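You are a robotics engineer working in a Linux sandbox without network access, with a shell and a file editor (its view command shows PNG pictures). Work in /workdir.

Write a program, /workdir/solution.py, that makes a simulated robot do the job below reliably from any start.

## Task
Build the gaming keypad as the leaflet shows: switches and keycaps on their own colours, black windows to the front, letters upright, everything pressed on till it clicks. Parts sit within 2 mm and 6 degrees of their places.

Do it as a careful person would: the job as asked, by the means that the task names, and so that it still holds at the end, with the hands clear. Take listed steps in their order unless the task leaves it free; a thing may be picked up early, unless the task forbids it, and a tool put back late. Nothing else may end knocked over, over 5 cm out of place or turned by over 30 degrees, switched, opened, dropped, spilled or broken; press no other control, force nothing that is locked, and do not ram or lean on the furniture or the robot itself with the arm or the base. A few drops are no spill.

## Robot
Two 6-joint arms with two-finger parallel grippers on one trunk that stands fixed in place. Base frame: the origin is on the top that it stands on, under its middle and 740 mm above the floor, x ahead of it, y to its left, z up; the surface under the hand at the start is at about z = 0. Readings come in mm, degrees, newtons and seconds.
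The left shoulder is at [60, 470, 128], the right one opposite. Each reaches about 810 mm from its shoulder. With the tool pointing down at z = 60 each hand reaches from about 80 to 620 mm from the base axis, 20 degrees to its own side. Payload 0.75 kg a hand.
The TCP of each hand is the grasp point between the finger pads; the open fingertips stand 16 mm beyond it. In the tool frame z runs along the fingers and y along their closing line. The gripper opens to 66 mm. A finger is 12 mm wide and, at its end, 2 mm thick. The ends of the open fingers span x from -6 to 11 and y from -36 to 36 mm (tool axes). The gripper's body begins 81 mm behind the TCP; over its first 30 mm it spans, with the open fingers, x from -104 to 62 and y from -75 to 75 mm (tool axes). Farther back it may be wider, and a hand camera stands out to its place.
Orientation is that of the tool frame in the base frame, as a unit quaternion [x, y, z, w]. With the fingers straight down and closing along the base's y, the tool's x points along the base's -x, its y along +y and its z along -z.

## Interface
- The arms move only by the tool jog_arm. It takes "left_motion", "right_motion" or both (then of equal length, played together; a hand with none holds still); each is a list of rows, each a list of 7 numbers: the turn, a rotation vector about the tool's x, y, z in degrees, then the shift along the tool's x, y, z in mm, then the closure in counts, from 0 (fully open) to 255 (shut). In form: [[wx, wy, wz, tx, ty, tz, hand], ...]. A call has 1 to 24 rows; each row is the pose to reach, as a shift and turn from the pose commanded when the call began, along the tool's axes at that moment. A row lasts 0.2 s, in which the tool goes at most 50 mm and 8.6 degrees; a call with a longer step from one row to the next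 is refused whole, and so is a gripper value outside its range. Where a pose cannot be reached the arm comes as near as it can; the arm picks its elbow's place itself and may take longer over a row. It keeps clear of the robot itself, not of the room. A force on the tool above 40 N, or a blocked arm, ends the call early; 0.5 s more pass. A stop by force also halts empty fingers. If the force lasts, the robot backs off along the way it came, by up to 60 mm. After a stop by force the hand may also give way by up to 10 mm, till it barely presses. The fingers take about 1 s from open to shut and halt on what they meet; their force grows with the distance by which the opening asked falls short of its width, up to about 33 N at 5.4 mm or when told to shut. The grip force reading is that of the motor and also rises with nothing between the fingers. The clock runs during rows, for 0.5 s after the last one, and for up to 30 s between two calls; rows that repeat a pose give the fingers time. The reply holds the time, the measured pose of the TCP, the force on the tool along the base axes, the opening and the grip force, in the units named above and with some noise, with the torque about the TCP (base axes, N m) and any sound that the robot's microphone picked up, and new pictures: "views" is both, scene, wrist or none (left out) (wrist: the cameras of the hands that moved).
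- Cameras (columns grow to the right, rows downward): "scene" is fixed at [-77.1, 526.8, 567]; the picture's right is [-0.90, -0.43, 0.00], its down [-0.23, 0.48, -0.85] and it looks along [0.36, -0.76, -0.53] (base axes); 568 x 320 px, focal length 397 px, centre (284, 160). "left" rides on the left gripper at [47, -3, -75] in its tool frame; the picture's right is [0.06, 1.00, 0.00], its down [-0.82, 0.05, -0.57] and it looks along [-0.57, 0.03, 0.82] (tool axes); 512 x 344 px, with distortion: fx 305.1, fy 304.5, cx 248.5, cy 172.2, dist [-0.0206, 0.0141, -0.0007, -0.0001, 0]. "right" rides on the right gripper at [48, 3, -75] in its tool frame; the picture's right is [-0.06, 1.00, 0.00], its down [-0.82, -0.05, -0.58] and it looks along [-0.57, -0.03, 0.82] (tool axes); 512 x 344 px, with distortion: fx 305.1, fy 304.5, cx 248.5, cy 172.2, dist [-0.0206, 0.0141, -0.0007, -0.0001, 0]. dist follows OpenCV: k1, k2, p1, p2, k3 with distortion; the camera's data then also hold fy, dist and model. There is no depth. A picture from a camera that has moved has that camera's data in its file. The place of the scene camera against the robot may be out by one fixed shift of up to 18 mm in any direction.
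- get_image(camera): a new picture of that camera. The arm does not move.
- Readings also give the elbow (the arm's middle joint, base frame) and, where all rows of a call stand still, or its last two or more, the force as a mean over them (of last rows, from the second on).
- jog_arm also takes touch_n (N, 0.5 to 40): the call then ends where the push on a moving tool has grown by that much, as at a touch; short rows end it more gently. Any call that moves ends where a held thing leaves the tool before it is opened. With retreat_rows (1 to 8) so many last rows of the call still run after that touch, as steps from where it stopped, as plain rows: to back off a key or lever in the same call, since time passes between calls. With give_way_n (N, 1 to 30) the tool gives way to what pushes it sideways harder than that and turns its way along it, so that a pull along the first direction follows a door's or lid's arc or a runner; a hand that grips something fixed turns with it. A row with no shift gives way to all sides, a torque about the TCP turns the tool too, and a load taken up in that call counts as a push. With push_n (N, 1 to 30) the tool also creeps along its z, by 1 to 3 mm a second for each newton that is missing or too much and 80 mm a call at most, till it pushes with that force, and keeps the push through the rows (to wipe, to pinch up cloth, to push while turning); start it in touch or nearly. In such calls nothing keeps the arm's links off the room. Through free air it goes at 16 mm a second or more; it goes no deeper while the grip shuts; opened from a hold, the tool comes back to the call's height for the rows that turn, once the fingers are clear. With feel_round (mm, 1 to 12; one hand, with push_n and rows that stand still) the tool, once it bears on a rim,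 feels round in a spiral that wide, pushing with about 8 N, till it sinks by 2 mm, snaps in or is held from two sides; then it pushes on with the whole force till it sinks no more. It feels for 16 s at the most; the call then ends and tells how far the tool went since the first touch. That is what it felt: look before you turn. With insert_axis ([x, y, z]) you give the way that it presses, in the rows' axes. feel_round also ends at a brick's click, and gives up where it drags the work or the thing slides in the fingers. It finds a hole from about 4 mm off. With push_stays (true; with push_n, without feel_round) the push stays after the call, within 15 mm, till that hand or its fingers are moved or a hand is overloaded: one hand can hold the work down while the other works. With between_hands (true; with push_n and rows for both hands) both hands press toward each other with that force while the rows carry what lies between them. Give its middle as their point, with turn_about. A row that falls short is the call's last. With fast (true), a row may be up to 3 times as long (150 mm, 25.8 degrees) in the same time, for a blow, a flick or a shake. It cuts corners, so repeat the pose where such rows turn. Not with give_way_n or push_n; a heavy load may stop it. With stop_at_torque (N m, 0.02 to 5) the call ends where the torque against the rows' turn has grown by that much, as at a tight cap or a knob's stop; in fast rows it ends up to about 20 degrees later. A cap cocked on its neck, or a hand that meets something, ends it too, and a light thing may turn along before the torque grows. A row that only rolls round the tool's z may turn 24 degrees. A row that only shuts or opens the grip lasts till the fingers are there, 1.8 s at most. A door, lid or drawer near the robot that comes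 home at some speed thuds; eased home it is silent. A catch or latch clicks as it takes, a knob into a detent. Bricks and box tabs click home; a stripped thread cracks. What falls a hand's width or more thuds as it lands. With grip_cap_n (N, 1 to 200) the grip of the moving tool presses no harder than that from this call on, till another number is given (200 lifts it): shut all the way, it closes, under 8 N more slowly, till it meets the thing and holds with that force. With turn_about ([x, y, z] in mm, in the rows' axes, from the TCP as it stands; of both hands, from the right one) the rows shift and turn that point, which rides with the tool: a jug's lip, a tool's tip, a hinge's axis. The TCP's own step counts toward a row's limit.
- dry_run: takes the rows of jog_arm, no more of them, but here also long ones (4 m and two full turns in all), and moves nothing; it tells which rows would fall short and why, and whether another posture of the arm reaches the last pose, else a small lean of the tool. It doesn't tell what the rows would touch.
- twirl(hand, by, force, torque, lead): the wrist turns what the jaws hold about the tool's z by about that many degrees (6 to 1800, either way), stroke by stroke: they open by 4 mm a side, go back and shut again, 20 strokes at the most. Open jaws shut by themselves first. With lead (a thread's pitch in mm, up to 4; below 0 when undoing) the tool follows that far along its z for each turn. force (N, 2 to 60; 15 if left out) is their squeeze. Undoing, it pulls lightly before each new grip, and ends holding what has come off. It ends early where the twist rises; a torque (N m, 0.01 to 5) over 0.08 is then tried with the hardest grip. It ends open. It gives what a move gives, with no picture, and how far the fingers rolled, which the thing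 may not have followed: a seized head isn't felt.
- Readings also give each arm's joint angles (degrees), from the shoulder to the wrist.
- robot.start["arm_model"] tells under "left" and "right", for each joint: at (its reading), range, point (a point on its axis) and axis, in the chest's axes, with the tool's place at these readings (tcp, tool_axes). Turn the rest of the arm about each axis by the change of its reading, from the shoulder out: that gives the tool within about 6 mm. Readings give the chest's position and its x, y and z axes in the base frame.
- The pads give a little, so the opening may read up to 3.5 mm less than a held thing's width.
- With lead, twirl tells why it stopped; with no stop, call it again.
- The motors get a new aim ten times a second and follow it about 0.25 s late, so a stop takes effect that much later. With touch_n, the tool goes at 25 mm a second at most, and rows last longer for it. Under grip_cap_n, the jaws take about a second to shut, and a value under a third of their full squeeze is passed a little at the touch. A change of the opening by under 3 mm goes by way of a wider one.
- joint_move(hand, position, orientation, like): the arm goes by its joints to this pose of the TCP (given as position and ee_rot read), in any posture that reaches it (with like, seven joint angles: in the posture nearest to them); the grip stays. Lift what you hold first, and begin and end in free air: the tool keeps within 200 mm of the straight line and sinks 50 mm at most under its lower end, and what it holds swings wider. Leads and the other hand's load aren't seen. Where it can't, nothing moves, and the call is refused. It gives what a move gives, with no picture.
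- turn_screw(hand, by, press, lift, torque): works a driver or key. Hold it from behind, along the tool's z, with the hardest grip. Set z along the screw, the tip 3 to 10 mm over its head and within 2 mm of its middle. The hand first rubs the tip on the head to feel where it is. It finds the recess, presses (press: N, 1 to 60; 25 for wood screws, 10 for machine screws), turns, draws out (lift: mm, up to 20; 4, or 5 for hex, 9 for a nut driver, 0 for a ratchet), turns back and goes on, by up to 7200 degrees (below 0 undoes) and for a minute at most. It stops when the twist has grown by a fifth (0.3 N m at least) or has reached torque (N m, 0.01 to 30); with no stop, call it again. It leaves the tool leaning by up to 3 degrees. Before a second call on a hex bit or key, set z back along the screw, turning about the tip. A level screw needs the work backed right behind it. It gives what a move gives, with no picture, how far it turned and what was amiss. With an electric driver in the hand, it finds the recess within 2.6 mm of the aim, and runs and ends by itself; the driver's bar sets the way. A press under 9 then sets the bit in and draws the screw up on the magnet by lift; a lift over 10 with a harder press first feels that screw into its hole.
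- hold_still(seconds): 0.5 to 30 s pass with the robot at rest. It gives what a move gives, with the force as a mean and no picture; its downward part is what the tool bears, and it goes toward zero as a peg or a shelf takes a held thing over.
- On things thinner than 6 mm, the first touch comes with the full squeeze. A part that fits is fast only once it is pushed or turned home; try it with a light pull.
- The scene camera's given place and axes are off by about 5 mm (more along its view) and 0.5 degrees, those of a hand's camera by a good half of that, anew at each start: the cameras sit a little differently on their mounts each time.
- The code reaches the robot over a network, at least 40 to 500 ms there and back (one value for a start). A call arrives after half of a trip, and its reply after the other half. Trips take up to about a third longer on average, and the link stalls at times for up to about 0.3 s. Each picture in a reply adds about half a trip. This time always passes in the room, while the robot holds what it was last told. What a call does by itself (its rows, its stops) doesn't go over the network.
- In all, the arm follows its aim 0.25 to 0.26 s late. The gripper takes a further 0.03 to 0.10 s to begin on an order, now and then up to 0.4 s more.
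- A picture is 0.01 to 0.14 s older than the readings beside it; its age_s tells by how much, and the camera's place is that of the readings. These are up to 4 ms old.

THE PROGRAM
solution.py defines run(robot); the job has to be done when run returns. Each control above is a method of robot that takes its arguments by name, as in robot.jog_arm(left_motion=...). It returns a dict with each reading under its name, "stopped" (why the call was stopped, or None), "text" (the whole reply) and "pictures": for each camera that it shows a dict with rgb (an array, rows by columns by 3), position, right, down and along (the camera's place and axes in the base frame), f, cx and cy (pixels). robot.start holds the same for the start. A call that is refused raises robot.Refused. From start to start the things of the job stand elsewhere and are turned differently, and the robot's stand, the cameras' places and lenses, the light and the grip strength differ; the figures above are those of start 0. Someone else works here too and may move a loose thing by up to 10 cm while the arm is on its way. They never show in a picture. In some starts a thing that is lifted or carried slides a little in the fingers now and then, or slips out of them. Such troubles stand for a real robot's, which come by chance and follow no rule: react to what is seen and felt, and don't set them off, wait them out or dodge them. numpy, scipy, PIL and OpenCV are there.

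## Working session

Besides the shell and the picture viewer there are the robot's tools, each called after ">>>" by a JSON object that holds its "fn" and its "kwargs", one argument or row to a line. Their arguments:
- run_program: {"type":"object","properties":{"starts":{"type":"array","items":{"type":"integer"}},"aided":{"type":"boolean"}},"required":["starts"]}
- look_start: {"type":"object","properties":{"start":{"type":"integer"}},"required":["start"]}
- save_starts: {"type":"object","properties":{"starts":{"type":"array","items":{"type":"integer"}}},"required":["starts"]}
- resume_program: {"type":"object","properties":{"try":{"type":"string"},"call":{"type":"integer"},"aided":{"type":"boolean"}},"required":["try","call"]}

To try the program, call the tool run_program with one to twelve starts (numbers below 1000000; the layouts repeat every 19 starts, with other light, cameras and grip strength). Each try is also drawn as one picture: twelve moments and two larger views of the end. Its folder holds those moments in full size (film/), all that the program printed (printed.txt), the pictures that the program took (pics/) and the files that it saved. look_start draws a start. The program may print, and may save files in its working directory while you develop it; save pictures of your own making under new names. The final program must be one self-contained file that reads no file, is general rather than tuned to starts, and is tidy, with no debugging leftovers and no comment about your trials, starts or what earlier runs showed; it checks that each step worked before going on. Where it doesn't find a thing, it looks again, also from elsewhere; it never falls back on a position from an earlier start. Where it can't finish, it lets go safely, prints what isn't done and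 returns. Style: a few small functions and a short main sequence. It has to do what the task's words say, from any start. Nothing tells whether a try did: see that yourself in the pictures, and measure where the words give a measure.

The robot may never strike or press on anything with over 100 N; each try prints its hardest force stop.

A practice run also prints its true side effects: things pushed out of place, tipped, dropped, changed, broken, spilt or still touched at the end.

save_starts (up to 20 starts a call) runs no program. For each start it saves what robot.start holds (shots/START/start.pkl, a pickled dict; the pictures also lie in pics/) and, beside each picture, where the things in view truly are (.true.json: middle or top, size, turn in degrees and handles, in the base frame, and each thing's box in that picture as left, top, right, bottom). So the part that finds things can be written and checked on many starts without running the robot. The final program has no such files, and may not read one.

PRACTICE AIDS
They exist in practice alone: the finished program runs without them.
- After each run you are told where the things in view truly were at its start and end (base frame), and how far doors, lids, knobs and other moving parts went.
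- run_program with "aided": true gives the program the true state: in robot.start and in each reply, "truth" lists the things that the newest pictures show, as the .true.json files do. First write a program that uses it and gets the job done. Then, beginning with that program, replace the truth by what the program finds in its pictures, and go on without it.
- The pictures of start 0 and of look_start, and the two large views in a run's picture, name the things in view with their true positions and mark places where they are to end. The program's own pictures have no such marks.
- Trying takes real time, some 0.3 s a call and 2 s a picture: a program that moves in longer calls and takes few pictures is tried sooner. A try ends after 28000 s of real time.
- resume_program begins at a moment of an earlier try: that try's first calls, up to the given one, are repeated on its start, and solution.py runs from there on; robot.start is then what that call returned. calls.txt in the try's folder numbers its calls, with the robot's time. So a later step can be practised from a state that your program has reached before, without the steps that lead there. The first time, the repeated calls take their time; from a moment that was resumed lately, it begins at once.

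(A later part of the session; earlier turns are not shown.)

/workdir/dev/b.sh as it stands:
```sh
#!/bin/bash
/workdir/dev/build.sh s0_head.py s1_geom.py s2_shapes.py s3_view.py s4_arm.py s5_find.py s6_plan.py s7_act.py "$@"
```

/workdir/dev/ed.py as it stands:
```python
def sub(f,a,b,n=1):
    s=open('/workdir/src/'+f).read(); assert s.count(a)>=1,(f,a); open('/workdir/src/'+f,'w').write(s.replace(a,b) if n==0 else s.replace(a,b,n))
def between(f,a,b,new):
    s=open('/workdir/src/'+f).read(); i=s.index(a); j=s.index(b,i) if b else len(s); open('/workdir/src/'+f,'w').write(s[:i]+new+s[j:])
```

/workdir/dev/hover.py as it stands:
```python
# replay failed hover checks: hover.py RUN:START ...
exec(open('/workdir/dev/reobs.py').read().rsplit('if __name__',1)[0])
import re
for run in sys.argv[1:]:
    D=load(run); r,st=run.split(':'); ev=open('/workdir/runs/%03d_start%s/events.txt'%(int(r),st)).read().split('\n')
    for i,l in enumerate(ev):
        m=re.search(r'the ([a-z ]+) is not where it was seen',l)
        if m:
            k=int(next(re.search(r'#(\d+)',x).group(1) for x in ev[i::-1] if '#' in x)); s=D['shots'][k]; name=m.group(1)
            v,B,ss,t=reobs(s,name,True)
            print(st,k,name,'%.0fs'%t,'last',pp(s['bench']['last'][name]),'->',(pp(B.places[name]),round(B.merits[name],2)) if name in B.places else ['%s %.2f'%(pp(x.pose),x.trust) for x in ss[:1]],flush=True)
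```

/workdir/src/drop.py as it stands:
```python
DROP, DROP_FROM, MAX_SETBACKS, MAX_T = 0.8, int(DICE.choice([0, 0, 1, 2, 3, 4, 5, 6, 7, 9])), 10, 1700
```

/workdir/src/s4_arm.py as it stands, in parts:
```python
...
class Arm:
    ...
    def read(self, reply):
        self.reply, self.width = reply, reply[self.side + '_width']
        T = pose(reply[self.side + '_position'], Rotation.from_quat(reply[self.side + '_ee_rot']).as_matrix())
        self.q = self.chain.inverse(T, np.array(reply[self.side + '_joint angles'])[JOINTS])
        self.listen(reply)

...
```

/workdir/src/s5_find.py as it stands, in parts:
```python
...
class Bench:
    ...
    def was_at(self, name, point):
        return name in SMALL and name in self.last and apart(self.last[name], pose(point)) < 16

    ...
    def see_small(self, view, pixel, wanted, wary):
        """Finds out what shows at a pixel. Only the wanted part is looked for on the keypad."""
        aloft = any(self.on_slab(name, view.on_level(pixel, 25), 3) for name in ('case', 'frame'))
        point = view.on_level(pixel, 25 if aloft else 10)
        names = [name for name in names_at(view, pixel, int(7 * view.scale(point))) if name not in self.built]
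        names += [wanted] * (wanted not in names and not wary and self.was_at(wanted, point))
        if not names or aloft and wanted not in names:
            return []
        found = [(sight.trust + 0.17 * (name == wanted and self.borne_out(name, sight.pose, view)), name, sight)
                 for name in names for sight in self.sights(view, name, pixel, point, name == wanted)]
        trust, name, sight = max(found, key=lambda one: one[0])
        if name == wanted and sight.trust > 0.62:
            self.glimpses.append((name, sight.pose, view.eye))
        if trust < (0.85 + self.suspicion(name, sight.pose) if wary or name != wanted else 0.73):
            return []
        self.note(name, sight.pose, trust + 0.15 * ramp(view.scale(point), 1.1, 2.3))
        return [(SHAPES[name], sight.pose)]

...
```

>>> {"fn": "run_program", "kwargs": {
  "starts": [183,184,185,186,187,188,189,190,191,192,193,194]
}}

```text
start 183: the program ran to its end; ended at 125 s after 40 calls; force stops 0; side effects: none; picture: runs/025_start183/film.png
truly, at the start (base frame, mm): keypad case middle [125.0, 224.0, 17.0], turned -110.0 degrees; red key switch middle [214.0, 204.0, 14.0], turned -89.0 degrees; yellow key switch middle [277.0, 173.0, 14.0], turned 28.0 degrees; green key switch middle [215.0, 114.0, 14.0], turned -89.0 degrees; blue key switch middle [262.0, 137.0, 14.0], turned -89.0 degrees; white key switch middle [215.0, 159.0, 14.0], turned -89.0 degrees; red keycap middle [265.0, -127.0, 11.0], turned -89.0 degrees; yellow keycap middle [218.0, -106.0, 11.0], turned -89.0 degrees; green keycap middle [285.0, -191.0, 11.0], turned -140.0 degrees; blue keycap middle [219.0, -196.0, 11.0], turned -89.0 degrees; white keycap middle [219.0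, -151.0, 11.0], turned -89.0 degrees; keypad top frame middle [316.0, 5.0, 17.0], turned -89.0 degrees; volume knob middle [118.0, -46.0, 8.0], turned -128.0 degrees; keypad leaflet middle [494.0, -46.0, 133.0], turned -88.0 degrees; small beige work board middle [272.0, 5.0, 7.0], turned -89.0 degrees; red t-shirt middle [463.0, 363.0, 44.0]
truly, at the end (base frame, mm): keypad case middle [212.0, 4.0, 23.0], turned -89.0 degrees; red key switch middle [214.0, 204.0, 14.0], turned -89.0 degrees; yellow key switch middle [277.0, 173.0, 14.0], turned 28.0 degrees; green key switch middle [215.0, 114.0, 14.0], turned -89.0 degrees; blue key switch middle [262.0, 137.0, 14.0], turned -89.0 degrees; white key switch middle [215.0, 159.0, 14.0], turned -89.0 degrees; red keycap middle [266.0, -127.0, 11.0], turned -89.0 degrees; yellow keycap middle [218.0, -106.0, 11.0], turned -89.0 degrees; green keycap middle [285.0, -191.0, 11.0], turned -140.0 degrees; blue keycap middle [219.0, -196.0, 11.0], turned -89.0 degrees; white keycap middle [219.0, -151.0, 11.0], turned -89.0 degrees; keypad top frame middle [316.0, 5.0, 17.0], turned -89.0 degrees; volume knob middle [118.0, -46.0, 8.0], turned -128.0 degrees; small beige work board middle [272.0, 5.0, 7.0], turned -89.0 degrees; blue plug middle [229.0, -506.0, 6.0], turned 90.0 degrees; blue plug middle [229.0, -546.0, 6.0], turned 90.0 degrees
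d not wary and self.was_at(wanted, point))
             ~~~~~~~~~^~~~~~~~~~~~~~~~~~~~~~~~~~~~~~~~~~~~~~~~~~~~~~~~~~~~~~~~~~~~~~~~~~~
TypeError: can't multiply sequence by non-int of type 'numpy.bool'

t 124 cpu 65 shots 12 calls 30

start 184: the program ran to its end; ended at 127 s after 41 calls; force stops 0; side effects: none; picture: runs/025_start184/film.png
truly, at the start (base frame, mm): keypad case middle [74.0, 116.0, 17.0], turned 101.0 degrees; red key switch middle [183.0, 341.0, 14.0], turned -90.0 degrees; yellow key switch middle [230.0, 318.0, 14.0], turned -90.0 degrees; green key switch middle [183.0, 251.0, 14.0], turned -90.0 degrees; blue key switch middle [230.0, 273.0, 14.0], turned -90.0 degrees; white key switch middle [183.0, 296.0, 14.0], turned -90.0 degrees; red keycap middle [244.0, 13.0, 11.0], turned 24.0 degrees; yellow keycap middle [183.0, 31.0, 11.0], turned -90.0 degrees; green keycap middle [230.0, -36.0, 11.0], turned -90.0 degrees; blue keycap middle [183.0, -59.0, 11.0], turned -90.0 degrees; white keycap middle [183.0, -14.0, 11.0], turned -90.0 degrees; keypad top frame middle [282.0, 141.0, 17.0], turned -90.0 degrees; volume knob middle [250.0, -78.0, 14.0], turned -100.0 degrees; yellow power lead middle [358.0, -452.0, 3.0]; modular power supply middle [260.0, -555.0, 76.0], turned -90.0 degrees; blue power lead middle [321.0, -376.0, 3.0]
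truly, at the end (base frame, mm): keypad case middle [114.0, -2.0, 17.0], turned -90.0 degrees; red key switch middle [183.0, 341.0, 14.0], turned -90.0 degrees; yellow key switch middle [230.0, 318.0, 14.0], turned -90.0 degrees; green key switch middle [183.0, 251.0, 14.0], turned -90.0 degrees; blue key switch middle [230.0, 273.0, 14.0], turned -90.0 degrees; white key switch middle [183.0, 296.0, 14.0], turned -90.0 degrees; keypad top frame middle [282.0, 141.0, 17.0], turned -90.0 degrees; blue plug middle [179.0, -356.0, 6.0], turned 90.0 degrees; blue plug middle [179.0, -396.0, 6.0], turned 90.0 degrees; small beige work board middle [238.0, 141.0, 7.0], turned -90.0 degrees; blue power lead middle [321.0, -376.0, 3.0]; yellow plug middle [179.0, -432.0, 6.0], turned 90.0 degrees; yellow plug middle [179.0, -472.0, 6.0], turned 90.0 degrees; modular power supply middle [260.0, -555.0, 76.0], turned -90.0 degrees; yellow power lead middle [358.0, -452.0, 3.0]; red t-shirt middle [413.0, 512.0, 44.0]
d not wary and self.was_at(wanted, point))
             ~~~~~~~~~^~~~~~~~~~~~~~~~~~~~~~~~~~~~~~~~~~~~~~~~~~~~~~~~~~~~~~~~~~~~~~~~~~~
TypeError: can't multiply sequence by non-int of type 'numpy.bool'

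t 127 cpu 66 shots 12 calls 31

start 185: the program ran to its end; ended at 135 s after 42 calls; force stops 0; side effects: none; picture: runs/025_start185/film.png
truly, at the start (base frame, mm): keypad case middle [136.0, 19.0, 21.0], turned 94.0 degrees; red key switch middle [175.0, 200.0, 14.0], turned -90.0 degrees; yellow key switch middle [222.0, 177.0, 14.0], turned -90.0 degrees; green key switch middle [175.0, 110.0, 14.0], turned -90.0 degrees; blue key switch middle [222.0, 132.0, 14.0], turned -90.0 degrees; white key switch middle [175.0, 155.0, 14.0], turned -90.0 degrees; red keycap middle [222.0, -132.0, 11.0], turned -90.0 degrees; yellow keycap middle [175.0, -110.0, 11.0], turned -90.0 degrees; green keycap middle [222.0, -177.0, 11.0], turned -90.0 degrees; blue keycap middle [175.0, -200.0, 11.0], turned -90.0 degrees; white keycap middle [175.0, -155.0, 11.0], turned -90.0 degrees; keypad top frame middle [274.0, 0.0, 17.0], turned -90.0 degrees; volume knob middle [210.0, 22.0, 14.0], turned 119.0 degrees; keypad leaflet middle [435.0, 6.0, 133.0], turned -89.0 degrees; small beige work board middle [230.0, 0.0, 7.0], turned -90.0 degrees; red t-shirt middle [413.0, 362.0, 44.0]
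truly, at the end (base frame, mm): keypad case middle [116.0, -4.0, 17.0], turned -91.0 degrees; red key switch middle [175.0, 200.0, 14.0], turned -90.0 degrees; yellow key switch middle [222.0, 177.0, 14.0], turned -90.0 degrees; green key switch middle [175.0, 110.0, 14.0], turned -90.0 degrees; blue key switch middle [222.0, 132.0, 14.0], turned -90.0 degrees; white key switch middle [175.0, 155.0, 14.0], turned -90.0 degrees; red keycap middle [222.0, -132.0, 11.0], turned -90.0 degrees; yellow keycap middle [175.0, -110.0, 11.0], turned -90.0 degrees; green keycap middle [222.0, -177.0, 11.0], turned -90.0 degrees; blue keycap middle [175.0, -200.0, 11.0], turned -90.0 degrees; white keycap middle [175.0, -155.0, 11.0], turned -90.0 degrees; keypad top frame middle [274.0, 0.0, 17.0], turned -90.0 degrees; volume knob middle [210.0, 22.0, 14.0], turned 119.0 degrees; small beige work board middle [230.0, 0.0, 7.0], turned -90.0 degrees; blue plug middle [179.0, -506.0, 6.0], turned 90.0 degrees; red t-shirt middle [413.0, 362.0, 44.0]
d not wary and self.was_at(wanted, point))
             ~~~~~~~~~^~~~~~~~~~~~~~~~~~~~~~~~~~~~~~~~~~~~~~~~~~~~~~~~~~~~~~~~~~~~~~~~~~~
TypeError: can't multiply sequence by non-int of type 'numpy.bool'

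t 134 cpu 74 shots 12 calls 32

start 186: the program ran to its end; ended at 106 s after 38 calls; force stops 0; side effects: none; picture: runs/025_start186/film.png
truly, at the start (base frame, mm): keypad case middle [169.0, 33.0, 22.0], turned -133.0 degrees; red key switch middle [175.0, 250.0, 14.0], turned -90.0 degrees; yellow key switch middle [222.0, 227.0, 14.0], turned -90.0 degrees; green key switch middle [175.0, 160.0, 14.0], turned -90.0 degrees; blue key switch middle [241.0, 179.0, 14.0], turned 74.0 degrees; white key switch middle [175.0, 205.0, 14.0], turned -90.0 degrees; red keycap middle [241.0, -70.0, 11.0], turned -62.0 degrees; yellow keycap middle [175.0, -60.0, 11.0], turned -90.0 degrees; green keycap middle [222.0, -127.0, 11.0], turned -90.0 degrees; blue keycap middle [175.0, -150.0, 11.0], turned -90.0 degrees; white keycap middle [175.0, -105.0, 11.0], turned -90.0 degrees; keypad top frame middle [274.0, 50.0, 17.0], turned -90.0 degrees; volume knob middle [138.0, -201.0, 8.0], turned -39.0 degrees; keypad leaflet middle [470.0, 44.0, 133.0], turned -84.0 degrees; small beige work board middle [230.0, 50.0, 7.0], turned -90.0 degrees; blue power lead middle [321.0, -476.0, 3.0]
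truly, at the end (base frame, mm): keypad case middle [111.0, -8.0, 17.0], turned -90.0 degrees; red key switch middle [175.0, 250.0, 14.0], turned -90.0 degrees; yellow key switch middle [222.0, 227.0, 14.0], turned -90.0 degrees; green key switch middle [175.0, 160.0, 14.0], turned -90.0 degrees; blue key switch middle [241.0, 179.0, 14.0], turned 74.0 degrees; white key switch middle [175.0, 205.0, 14.0], turned -90.0 degrees; red keycap middle [241.0, -70.0, 11.0], turned -62.0 degrees; yellow keycap middle [175.0, -60.0, 11.0], turned -90.0 degrees; green keycap middle [222.0, -127.0, 11.0], turned -90.0 degrees; blue keycap middle [175.0, -150.0, 11.0], turned -90.0 degrees; white keycap middle [175.0, -105.0, 11.0], turned -90.0 degrees; keypad top frame middle [274.0, 50.0, 17.0], turned -90.0 degrees; volume knob middle [138.0, -201.0, 8.0], turned -39.0 degrees; small beige work board middle [230.0, 50.0, 7.0], turned -90.0 degrees; blue plug middle [179.0, -456.0, 6.0], turned 90.0 degrees; blue plug middle [179.0, -496.0, 6.0], turned 90.0 degrees
d not wary and self.was_at(wanted, point))
             ~~~~~~~~~^~~~~~~~~~~~~~~~~~~~~~~~~~~~~~~~~~~~~~~~~~~~~~~~~~~~~~~~~~~~~~~~~~~
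TypeError: can't multiply sequence by non-int of type 'numpy.bool'

t 106 cpu 73 shots 12 calls 28

start 187: the program ran to its end; ended at 114 s after 40 calls; force stops 0; side effects: none; picture: runs/025_start187/film.png
truly, at the start (base frame, mm): keypad case middle [209.0, 90.0, 22.0], turned -35.0 degrees; red key switch middle [208.0, 302.0, 14.0], turned -43.0 degrees; yellow key switch middle [272.0, 280.0, 14.0], turned -91.0 degrees; green key switch middle [224.0, 214.0, 14.0], turned -91.0 degrees; blue key switch middle [271.0, 235.0, 14.0], turned -91.0 degrees; white key switch middle [225.0, 259.0, 14.0], turned -91.0 degrees; red keycap middle [266.0, -29.0, 11.0], turned -91.0 degrees; yellow keycap middle [200.0, -1.0, 11.0], turned -105.0 degrees; green keycap middle [265.0, -74.0, 11.0], turned -91.0 degrees; blue keycap middle [217.0, -96.0, 11.0], turned -91.0 degrees; white keycap middle [218.0, -51.0, 11.0], turned -91.0 degrees; keypad top frame middle [321.0, 102.0, 17.0], turned -91.0 degrees; volume knob middle [136.0, -145.0, 8.0], turned -3.0 degrees; keypad leaflet middle [511.0, 117.0, 133.0], turned -81.0 degrees; small beige work board middle [277.0, 103.0, 7.0], turned -91.0 degrees; red t-shirt middle [463.0, 462.0, 44.0]
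truly, at the end (base frame, mm): keypad case middle [117.0, 4.0, 17.0], turned -92.0 degrees; red key switch middle [208.0, 302.0, 14.0], turned -43.0 degrees; yellow key switch middle [272.0, 280.0, 14.0], turned -91.0 degrees; green key switch middle [224.0, 214.0, 14.0], turned -91.0 degrees; blue key switch middle [271.0, 235.0, 14.0], turned -91.0 degrees; white key switch middle [225.0, 259.0, 14.0], turned -91.0 degrees; red keycap middle [266.0, -29.0, 11.0], turned -91.0 degrees; yellow keycap middle [200.0, -1.0, 11.0], turned -105.0 degrees; green keycap middle [265.0, -74.0, 11.0], turned -91.0 degrees; blue keycap middle [217.0, -96.0, 11.0], turned -91.0 degrees; white keycap middle [218.0, -51.0, 11.0], turned -91.0 degrees; keypad top frame middle [321.0, 102.0, 17.0], turned -91.0 degrees; volume knob middle [136.0, -145.0, 8.0], turned -3.0 degrees; blue plug middle [229.0, -406.0, 6.0], turned 90.0 degrees; small beige work board middle [277.0, 103.0, 7.0], turned -91.0 degrees; blue plug middle [229.0, -446.0, 6.0], turned 90.0 degrees
d not wary and self.was_at(wanted, point))
             ~~~~~~~~~^~~~~~~~~~~~~~~~~~~~~~~~~~~~~~~~~~~~~~~~~~~~~~~~~~~~~~~~~~~~~~~~~~~
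TypeError: can't multiply sequence by non-int of type 'numpy.bool'

t 113 cpu 71 shots 12 calls 30

start 188: the program ran to its end; ended at 103 s after 39 calls; force stops 0; side effects: none; picture: runs/025_start188/film.png
truly, at the start (base frame, mm): keypad case middle [96.0, 235.0, 17.0], turned -160.0 degrees; red key switch middle [184.0, 144.0, 14.0], turned -95.0 degrees; yellow key switch middle [229.0, 118.0, 14.0], turned -95.0 degrees; green key switch middle [177.0, 55.0, 14.0], turned -95.0 degrees; blue key switch middle [226.0, 73.0, 14.0], turned -95.0 degrees; white key switch middle [192.0, 104.0, 14.0], turned -126.0 degrees; red keycap middle [205.0, -190.0, 11.0], turned -95.0 degrees; yellow keycap middle [160.0, -165.0, 11.0], turned -95.0 degrees; green keycap middle [201.0, -235.0, 11.0], turned -95.0 degrees; blue keycap middle [153.0, -255.0, 11.0], turned -95.0 degrees; white keycap middle [156.0, -210.0, 11.0], turned -95.0 degrees; keypad top frame middle [267.0, -63.0, 17.0], turned -95.0 degrees; volume knob middle [171.0, -131.0, 14.0], turned -141.0 degrees; keypad leaflet middle [479.0, -103.0, 133.0], turned -89.0 degrees; small beige work board middle [223.0, -59.0, 7.0], turned -95.0 degrees; red t-shirt middle [413.0, 313.0, 44.0]
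truly, at the end (base frame, mm): keypad case middle [110.0, -35.0, 17.0], turned -95.0 degrees; red key switch middle [184.0, 144.0, 14.0], turned -95.0 degrees; yellow key switch middle [229.0, 118.0, 14.0], turned -95.0 degrees; green key switch middle [177.0, 55.0, 14.0], turned -95.0 degrees; blue key switch middle [226.0, 73.0, 14.0], turned -95.0 degrees; white key switch middle [192.0, 104.0, 14.0], turned -126.0 degrees; red keycap middle [205.0, -190.0, 11.0], turned -95.0 degrees; yellow keycap middle [160.0, -165.0, 11.0], turned -95.0 degrees; green keycap middle [201.0, -235.0, 11.0], turned -95.0 degrees; blue keycap middle [153.0, -255.0, 11.0], turned -95.0 degrees; white keycap middle [156.0, -210.0, 11.0], turned -95.0 degrees; keypad top frame middle [267.0, -63.0, 17.0], turned -95.0 degrees; volume knob middle [171.0, -131.0, 14.0], turned -141.0 degrees; small beige work board middle [223.0, -59.0, 7.0], turned -95.0 degrees; red t-shirt middle [413.0, 313.0, 44.0]; blue power lead middle [321.0, -576.0, 3.0]
d not wary and self.was_at(wanted, point))
             ~~~~~~~~~^~~~~~~~~~~~~~~~~~~~~~~~~~~~~~~~~~~~~~~~~~~~~~~~~~~~~~~~~~~~~~~~~~~
TypeError: can't multiply sequence by non-int of type 'numpy.bool'

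t 103 cpu 63 shots 12 calls 29

start 189: the program ran to its end; ended at 136 s after 45 calls; force stops 0; side effects: none; picture: runs/025_start189/film.png
truly, at the start (base frame, mm): keypad case middle [112.0, -28.0, 17.0], turned -99.0 degrees; red key switch middle [223.0, 309.0, 14.0], turned -91.0 degrees; yellow key switch middle [270.0, 285.0, 14.0], turned -91.0 degrees; green key switch middle [222.0, 219.0, 14.0], turned -91.0 degrees; blue key switch middle [269.0, 240.0, 14.0], turned -91.0 degrees; white key switch middle [223.0, 264.0, 14.0], turned -91.0 degrees; red keycap middle [266.0, -24.0, 11.0], turned -91.0 degrees; yellow keycap middle [219.0, -1.0, 11.0], turned -91.0 degrees; green keycap middle [265.0, -69.0, 11.0], turned -91.0 degrees; blue keycap middle [218.0, -91.0, 11.0], turned -91.0 degrees; white keycap middle [219.0, -46.0, 11.0], turned -91.0 degrees; keypad top frame middle [320.0, 108.0, 17.0], turned -91.0 degrees; volume knob middle [127.0, -186.0, 8.0], turned -159.0 degrees; small beige work board middle [276.0, 108.0, 7.0], turned -91.0 degrees; keypad leaflet middle [523.0, 132.0, 133.0], turned -91.0 degrees; blue power lead middle [371.0, -426.0, 3.0]
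truly, at the end (base frame, mm): keypad case middle [123.0, 6.0, 17.0], turned -90.0 degrees; red key switch middle [223.0, 309.0, 14.0], turned -91.0 degrees; yellow key switch middle [270.0, 285.0, 14.0], turned -91.0 degrees; green key switch middle [222.0, 219.0, 14.0], turned -91.0 degrees; blue key switch middle [269.0, 240.0, 14.0], turned -91.0 degrees; white key switch middle [223.0, 264.0, 14.0], turned -91.0 degrees; red keycap middle [266.0, -24.0, 11.0], turned -91.0 degrees; yellow keycap middle [219.0, -1.0, 11.0], turned -91.0 degrees; green keycap middle [265.0, -69.0, 11.0], turned -91.0 degrees; blue keycap middle [218.0, -91.0, 11.0], turned -91.0 degrees; white keycap middle [219.0, -46.0, 11.0], turned -91.0 degrees; keypad top frame middle [320.0, 108.0, 17.0], turned -91.0 degrees; volume knob middle [127.0, -186.0, 8.0], turned -159.0 degrees; small beige work board middle [276.0, 108.0, 7.0], turned -91.0 degrees; blue power lead middle [371.0, -426.0, 3.0]; red t-shirt middle [463.0, 463.0, 44.0]
79 red switch: the case is not where it was seen
d not wary and self.was_at(wanted, point))
             ~~~~~~~~~^~~~~~~~~~~~~~~~~~~~~~~~~~~~~~~~~~~~~~~~~~~~~~~~~~~~~~~~~~~~~~~~~~~
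TypeError: can't multiply sequence by non-int of type 'numpy.bool'

t 135 cpu 70 shots 14 calls 33

start 190: the program ran to its end; ended at 115 s after 39 calls; force stops 0; side effects: none; picture: runs/025_start190/film.png
truly, at the start (base frame, mm): keypad case middle [188.0, -46.0, 20.0], turned -70.0 degrees; red key switch middle [228.0, 162.0, 14.0], turned -91.0 degrees; yellow key switch middle [265.0, 152.0, 14.0], turned -85.0 degrees; green key switch middle [227.0, 72.0, 14.0], turned -91.0 degrees; blue key switch middle [274.0, 93.0, 14.0], turned -91.0 degrees; white key switch middle [227.0, 117.0, 14.0], turned -91.0 degrees; red keycap middle [257.0, -176.0, 11.0], turned -136.0 degrees; yellow keycap middle [224.0, -148.0, 11.0], turned -91.0 degrees; green keycap middle [270.0, -216.0, 11.0], turned -91.0 degrees; blue keycap middle [208.0, -240.0, 11.0], turned 57.0 degrees; white keycap middle [223.0, -193.0, 11.0], turned -91.0 degrees; keypad top frame middle [324.0, -39.0, 17.0], turned -91.0 degrees; volume knob middle [110.0, -32.0, 8.0], turned 43.0 degrees; small beige work board middle [280.0, -39.0, 7.0], turned -91.0 degrees; keypad leaflet middle [513.0, -55.0, 133.0], turned -95.0 degrees; blue plug middle [229.0, -556.0, 6.0], turned 90.0 degrees
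truly, at the end (base frame, mm): keypad case middle [222.0, -45.0, 23.0], turned -91.0 degrees; red key switch middle [228.0, 162.0, 14.0], turned -91.0 degrees; yellow key switch middle [265.0, 152.0, 14.0], turned -85.0 degrees; green key switch middle [227.0, 72.0, 14.0], turned -91.0 degrees; blue key switch middle [274.0, 93.0, 14.0], turned -91.0 degrees; white key switch middle [227.0, 117.0, 14.0], turned -91.0 degrees; red keycap middle [258.0, -176.0, 11.0], turned -136.0 degrees; yellow keycap middle [224.0, -148.0, 11.0], turned -91.0 degrees; green keycap middle [270.0, -216.0, 11.0], turned -91.0 degrees; blue keycap middle [208.0, -240.0, 11.0], turned 57.0 degrees; white keycap middle [223.0, -193.0, 11.0], turned -91.0 degrees; keypad top frame middle [324.0, -39.0, 17.0], turned -91.0 degrees; volume knob middle [110.0, -32.0, 8.0], turned 43.0 degrees; small beige work board middle [280.0, -39.0, 7.0], turned -91.0 degrees; red t-shirt middle [463.0, 313.0, 44.0]; blue plug middle [229.0, -556.0, 6.0], turned 90.0 degrees
d not wary and self.was_at(wanted, point))
             ~~~~~~~~~^~~~~~~~~~~~~~~~~~~~~~~~~~~~~~~~~~~~~~~~~~~~~~~~~~~~~~~~~~~~~~~~~~~
TypeError: can't multiply sequence by non-int of type 'numpy.bool'

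t 115 cpu 66 shots 12 calls 29

start 191: the program ran to its end; ended at 116 s after 41 calls; force stops 0; side effects: none; picture: runs/025_start191/film.png
truly, at the start (base frame, mm): keypad case middle [107.0, 77.0, 17.0], turned -104.0 degrees; red key switch middle [225.0, 300.0, 14.0], turned -90.0 degrees; yellow key switch middle [286.0, 282.0, 14.0], turned -78.0 degrees; green key switch middle [225.0, 210.0, 14.0], turned -90.0 degrees; blue key switch middle [272.0, 232.0, 14.0], turned -90.0 degrees; white key switch middle [225.0, 255.0, 14.0], turned -90.0 degrees; red keycap middle [272.0, -32.0, 11.0], turned -90.0 degrees; yellow keycap middle [225.0, -10.0, 11.0], turned -90.0 degrees; green keycap middle [272.0, -77.0, 11.0], turned -90.0 degrees; blue keycap middle [225.0, -100.0, 11.0], turned -90.0 degrees; white keycap middle [225.0, -55.0, 11.0], turned -90.0 degrees; keypad top frame middle [324.0, 100.0, 17.0], turned -90.0 degrees; volume knob middle [270.0, -178.0, 8.0], turned 50.0 degrees; small beige work board middle [280.0, 100.0, 7.0], turned -90.0 degrees; keypad leaflet middle [517.0, 79.0, 133.0], turned -90.0 degrees; blue plug middle [229.0, -406.0, 6.0], turned 90.0 degrees
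truly, at the end (base frame, mm): keypad case middle [132.0, -11.0, 17.0], turned -90.0 degrees; red key switch middle [225.0, 300.0, 14.0], turned -90.0 degrees; yellow key switch middle [286.0, 282.0, 14.0], turned -78.0 degrees; green key switch middle [225.0, 210.0, 14.0], turned -90.0 degrees; blue key switch middle [272.0, 232.0, 14.0], turned -90.0 degrees; white key switch middle [225.0, 255.0, 14.0], turned -90.0 degrees; red keycap middle [272.0, -32.0, 11.0], turned -90.0 degrees; yellow keycap middle [225.0, -10.0, 11.0], turned -90.0 degrees; green keycap middle [272.0, -77.0, 11.0], turned -90.0 degrees; blue keycap middle [225.0, -100.0, 11.0], turned -90.0 degrees; white keycap middle [225.0, -55.0, 11.0], turned -90.0 degrees; keypad top frame middle [324.0, 100.0, 17.0], turned -90.0 degrees; volume knob middle [270.0, -178.0, 8.0], turned 50.0 degrees; small beige work board middle [280.0, 100.0, 7.0], turned -90.0 degrees; blue plug middle [229.0, -406.0, 6.0], turned 90.0 degrees; blue plug middle [229.0, -446.0, 6.0], turned 90.0 degrees
d not wary and self.was_at(wanted, point))
             ~~~~~~~~~^~~~~~~~~~~~~~~~~~~~~~~~~~~~~~~~~~~~~~~~~~~~~~~~~~~~~~~~~~~~~~~~~~~
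TypeError: can't multiply sequence by non-int of type 'numpy.bool'

t 116 cpu 68 shots 13 calls 30

start 192: the program ran to its end; ended at 154 s after 46 calls; force stops 0; side effects: none; picture: runs/025_start192/film.png
truly, at the start (base frame, mm): keypad case middle [91.0, 217.0, 17.0], turned -45.0 degrees; red key switch middle [225.0, 300.0, 14.0], turned -90.0 degrees; yellow key switch middle [272.0, 277.0, 14.0], turned -90.0 degrees; green key switch middle [241.0, 215.0, 14.0], turned 9.0 degrees; blue key switch middle [272.0, 232.0, 14.0], turned -90.0 degrees; white key switch middle [225.0, 255.0, 14.0], turned -90.0 degrees; red keycap middle [285.0, -42.0, 11.0], turned 16.0 degrees; yellow keycap middle [225.0, -10.0, 11.0], turned -90.0 degrees; green keycap middle [291.0, -92.0, 11.0], turned -148.0 degrees; blue keycap middle [225.0, -100.0, 11.0], turned -90.0 degrees; white keycap middle [225.0, -55.0, 11.0], turned -90.0 degrees; keypad top frame middle [324.0, 100.0, 17.0], turned -90.0 degrees; volume knob middle [366.0, -35.0, 11.0], turned -120.0 degrees; yellow power lead middle [408.0, -502.0, 3.0]; blue power lead middle [371.0, -426.0, 3.0]; modular power supply middle [310.0, -605.0, 76.0], turned -90.0 degrees
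truly, at the end (base frame, mm): keypad case middle [120.0, -4.0, 17.0], turned -90.0 degrees; red key switch middle [225.0, 300.0, 14.0], turned -90.0 degrees; yellow key switch middle [272.0, 277.0, 14.0], turned -90.0 degrees; green key switch middle [241.0, 215.0, 14.0], turned 9.0 degrees; blue key switch middle [272.0, 232.0, 14.0], turned -90.0 degrees; white key switch middle [225.0, 255.0, 14.0], turned -90.0 degrees; red keycap middle [285.0, -42.0, 11.0], turned 16.0 degrees; yellow keycap middle [225.0, -10.0, 11.0], turned -90.0 degrees; green keycap middle [291.0, -92.0, 11.0], turned -148.0 degrees; blue keycap middle [225.0, -100.0, 11.0], turned -90.0 degrees; white keycap middle [225.0, -55.0, 11.0], turned -90.0 degrees; keypad top frame middle [324.0, 100.0, 17.0], turned -90.0 degrees; volume knob middle [366.0, -35.0, 11.0], turned -120.0 degrees; blue plug middle [229.0, -406.0, 6.0], turned 90.0 degrees; small beige work board middle [280.0, 100.0, 7.0], turned -90.0 degrees; blue plug middle [229.0, -446.0, 6.0], turned 90.0 degrees
d not wary and self.was_at(wanted, point))
             ~~~~~~~~~^~~~~~~~~~~~~~~~~~~~~~~~~~~~~~~~~~~~~~~~~~~~~~~~~~~~~~~~~~~~~~~~~~~
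TypeError: can't multiply sequence by non-int of type 'numpy.bool'

t 153 cpu 90 shots 14 calls 34

start 193: the program ran to its end; ended at 120 s after 39 calls; force stops 0; side effects: none; picture: runs/025_start193/film.png
truly, at the start (base frame, mm): keypad case middle [244.0, 55.0, 23.0], turned -89.0 degrees; red key switch middle [222.0, 255.0, 14.0], turned -89.0 degrees; yellow key switch middle [269.0, 233.0, 14.0], turned -89.0 degrees; green key switch middle [224.0, 165.0, 14.0], turned -89.0 degrees; blue key switch middle [270.0, 188.0, 14.0], turned -89.0 degrees; white key switch middle [208.0, 214.0, 14.0], turned -9.0 degrees; red keycap middle [277.0, -76.0, 11.0], turned -89.0 degrees; yellow keycap middle [228.0, -42.0, 11.0], turned 96.0 degrees; green keycap middle [278.0, -121.0, 11.0], turned -89.0 degrees; blue keycap middle [231.0, -145.0, 11.0], turned -89.0 degrees; white keycap middle [213.0, -105.0, 11.0], turned -148.0 degrees; keypad top frame middle [325.0, 57.0, 17.0], turned -89.0 degrees; volume knob middle [280.0, 150.0, 14.0], turned 176.0 degrees; keypad leaflet middle [528.0, 73.0, 133.0], turned -96.0 degrees; small beige work board middle [281.0, 56.0, 7.0], turned -89.0 degrees; red t-shirt middle [463.0, 412.0, 44.0]
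truly, at the end (base frame, mm): keypad case middle [116.0, 4.0, 17.0], turned -89.0 degrees; red key switch middle [222.0, 255.0, 14.0], turned -89.0 degrees; yellow key switch middle [269.0, 233.0, 14.0], turned -89.0 degrees; green key switch middle [224.0, 165.0, 14.0], turned -89.0 degrees; blue key switch middle [271.0, 188.0, 14.0], turned -89.0 degrees; white key switch middle [208.0, 214.0, 14.0], turned -9.0 degrees; red keycap middle [277.0, -76.0, 11.0], turned -89.0 degrees; yellow keycap middle [228.0, -42.0, 11.0], turned 96.0 degrees; green keycap middle [278.0, -121.0, 11.0], turned -89.0 degrees; blue keycap middle [231.0, -145.0, 11.0], turned -89.0 degrees; white keycap middle [213.0, -105.0, 11.0], turned -148.0 degrees; keypad top frame middle [326.0, 57.0, 17.0], turned -89.0 degrees; volume knob middle [280.0, 150.0, 14.0], turned 176.0 degrees; small beige work board middle [282.0, 56.0, 7.0], turned -89.0 degrees; red t-shirt middle [463.0, 412.0, 44.0]; blue power lead middle [371.0, -476.0, 3.0]
d not wary and self.was_at(wanted, point))
             ~~~~~~~~~^~~~~~~~~~~~~~~~~~~~~~~~~~~~~~~~~~~~~~~~~~~~~~~~~~~~~~~~~~~~~~~~~~~
TypeError: can't multiply sequence by non-int of type 'numpy.bool'

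t 119 cpu 67 shots 12 calls 29

start 194: the program ran to its end; ended at 107 s after 40 calls; force stops 0; side effects: none; picture: runs/025_start194/film.png
truly, at the start (base frame, mm): keypad case middle [101.0, 108.0, 17.0], turned 26.0 degrees; red key switch middle [227.0, 197.0, 14.0], turned -92.0 degrees; yellow key switch middle [273.0, 173.0, 14.0], turned -92.0 degrees; green key switch middle [235.0, 121.0, 14.0], turned 18.0 degrees; blue key switch middle [272.0, 128.0, 14.0], turned -92.0 degrees; white key switch middle [226.0, 152.0, 14.0], turned -92.0 degrees; red keycap middle [264.0, -136.0, 11.0], turned -92.0 degrees; yellow keycap middle [218.0, -113.0, 11.0], turned -92.0 degrees; green keycap middle [263.0, -181.0, 11.0], turned -92.0 degrees; blue keycap middle [215.0, -203.0, 11.0], turned -92.0 degrees; white keycap middle [216.0, -158.0, 11.0], turned -92.0 degrees; keypad top frame middle [320.0, -6.0, 17.0], turned -92.0 degrees; volume knob middle [238.0, -4.0, 14.0], turned 170.0 degrees; keypad leaflet middle [488.0, 40.0, 133.0], turned -93.0 degrees; small beige work board middle [276.0, -4.0, 7.0], turned -92.0 degrees; red t-shirt middle [463.0, 363.0, 44.0]
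truly, at the end (base frame, mm): keypad case middle [121.0, -4.0, 17.0], turned -92.0 degrees; red key switch middle [227.0, 197.0, 14.0], turned -92.0 degrees; yellow key switch middle [273.0, 173.0, 14.0], turned -92.0 degrees; green key switch middle [235.0, 121.0, 14.0], turned 18.0 degrees; blue key switch middle [272.0, 128.0, 14.0], turned -92.0 degrees; white key switch middle [226.0, 152.0, 14.0], turned -92.0 degrees; red keycap middle [264.0, -136.0, 11.0], turned -92.0 degrees; yellow keycap middle [218.0, -113.0, 11.0], turned -92.0 degrees; green keycap middle [263.0, -181.0, 11.0], turned -92.0 degrees; blue keycap middle [215.0, -203.0, 11.0], turned -92.0 degrees; white keycap middle [216.0, -158.0, 11.0], turned -92.0 degrees; keypad top frame middle [320.0, -6.0, 17.0], turned -92.0 degrees; volume knob middle [238.0, -4.0, 14.0], turned 170.0 degrees; small beige work board middle [276.0, -4.0, 7.0], turned -92.0 degrees; red t-shirt middle [463.0, 363.0, 44.0]; keypad leaflet middle [488.0, 40.0, 133.0], turned -93.0 degrees
d not wary and self.was_at(wanted, point))
             ~~~~~~~~~^~~~~~~~~~~~~~~~~~~~~~~~~~~~~~~~~~~~~~~~~~~~~~~~~~~~~~~~~~~~~~~~~~~
TypeError: can't multiply sequence by non-int of type 'numpy.bool'

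t 107 cpu 69 shots 12 calls 30
```

```bash
cd /workdir; python3 - <<'EOF'
exec(open('/workdir/dev/ed.py').read())
sub('s5_find.py',"""        names += [wanted] * (wanted not in names and not wary and self.was_at(wanted, point))
""","""        if not wary and wanted not in names and self.was_at(wanted, point):
            names.append(wanted)
""")
EOF
dev/b.sh dbg.py drop.py; export OMP_NUM_THREADS=1; python3 dev/hover.py 24:175 24:180 | cut -c1-170 > /tmp/h1 & python3 dev/hover.py 24:176 24:172 | cut -c1-170; wait; cat /tmp/h1
```

```text
built
176 33 green switch 4s last [119.5 17.3 21.9 z(0.07 -0.99 -0.14) r0.10] -> ['[117.1 17.2 24.1 z(0.29 0.80 -0.53) r0.18] 0.32']
176 72 white switch 3s last [120.3 -19.1 26.2 z(0.00 -1.00 -0.03) r0.52] -> ('[118.7 -18.0 23.4 z(-0.02 -1.00 -0.09) r0.52]', np.float64(1.22))
176 77 white switch 4s last [119.8 -18.1 25.0 z(-0.00 -1.00 -0.10) r0.36] -> ('[118.7 -18.1 23.5 z(-0.03 -1.00 -0.09) r0.50]', np.float64(1.08))
176 82 white switch 5s last [119.9 -18.3 25.6 z(0.00 -0.99 -0.12) r0.35] -> ('[119.0 -19.1 24.7 z(-0.01 -0.99 -0.10) r0.45]', np.float64(1.03))
176 93 white switch 11s last [119.9 -18.2 25.2 z(-0.01 -0.99 -0.14) r0.33] -> ['[208.7 -54.6 7.4 z(0.38 -0.64 -0.67) r0.46] 0.59']
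176 95 white switch 10s last [75.1 -72.2 29.8 z(-0.98 -0.19 -0.11) r0.21] -> ['[162.0 -64.3 11.9 z(-0.00 0.97 -0.26) r0.07] 0.65']
172 60 green switch 3s last [135.3 144.0 10.3 z(-0.97 -0.18 -0.19) r0.05] -> ('[121.8 141.7 8.9 z(0.93 0.33 -0.17) r0.04]', np.float64(0.97))
172 62 green switch 3s last [126.0 142.9 9.2 z(1.00 -0.05 -0.06) r0.04] -> ('[127.0 144.1 7.7 z(1.00 -0.05 -0.06) r0.01]', np.float64(1.17))
172 64 green switch 2s last [127.8 143.1 5.9 z(1.00 0.00 -0.08) r0.01] -> ('[123.5 143.4 4.8 z(0.99 0.07 0.10) r0.03]', np.float64(1.09))
172 70 green switch 2s last [126.3 143.6 8.4 z(1.00 -0.01 -0.08) r0.05] -> ('[127.6 144.2 8.1 z(1.00 -0.06 -0.07) r0.02]', np.float64(1.13))
172 106 white switch 4s last [166.1 -119.1 7.1 z(-0.05 1.00 -0.01) r0.04] -> ('[163.5 -118.4 9.7 z(0.00 1.00 -0.06) r0.00]', np.float64(1.22))
172 108 white switch 6s last [164.7 -119.6 8.6 z(-0.02 1.00 -0.07) r0.06] -> ('[164.1 -120.5 8.2 z(-0.09 0.99 -0.12) r0.04]', np.float64(1.17))
175 51 blue switch 5s last [273.3 125.9 9.9 z(-0.09 -0.02 1.00) r0.02] -> ['[271.5 133.3 15.6 z(0.03 -0.01 -1.00) r0.02] 0.03']
175 62 blue switch 3s last [118.4 -11.8 22.4 z(0.29 -0.60 0.75) r0.44] -> ('[118.3 -7.5 19.6 z(0.28 -0.64 0.72) r0.45]', np.float64(0.91))
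175 68 blue switch 3s last [119.6 -10.1 21.2 z(0.27 -0.54 0.80) r0.41] -> ('[118.6 -8.8 20.7 z(0.27 -0.65 0.71) r0.44]', np.float64(0.91))
175 90 blue switch 3s last [133.0 -83.1 22.1 z(0.65 0.21 0.73) r0.45] -> ['[138.4 -65.7 11.5 z(0.01 0.02 -1.00) r0.00] 0.05']
180 63 blue switch 7s last [116.3 -23.7 27.9 z(-0.43 -0.47 -0.77) r0.05] -> ('[116.7 -20.5 31.0 z(-0.38 -0.35 -0.86) r0.36]', np.float64(1.3))
180 67 blue switch 3s last [116.2 -23.0 27.9 z(-0.48 -0.48 -0.73) r0.46] -> ('[116.0 -22.7 26.1 z(-0.47 -0.52 -0.71) r0.49]', np.float64(0.99))
180 75 blue switch 2s last [116.8 -20.9 25.9 z(-0.56 -0.43 -0.70) r0.40] -> ['[111.7 -28.8 11.0 z(0.01 -0.02 -1.00) r0.00] 0.03']
180 87 blue switch 4s last [230.2 99.1 15.4 z(-0.99 0.04 0.16) r0.00] -> ('[229.5 97.0 16.1 z(-0.97 0.02 0.26) r0.00]', np.float64(1.16))
180 93 blue switch 4s last [229.8 99.6 14.6 z(-0.98 0.19 -0.09) r0.01] -> ('[228.0 99.0 14.3 z(-0.97 0.22 -0.11) r0.04]', np.float64(1.31))
```

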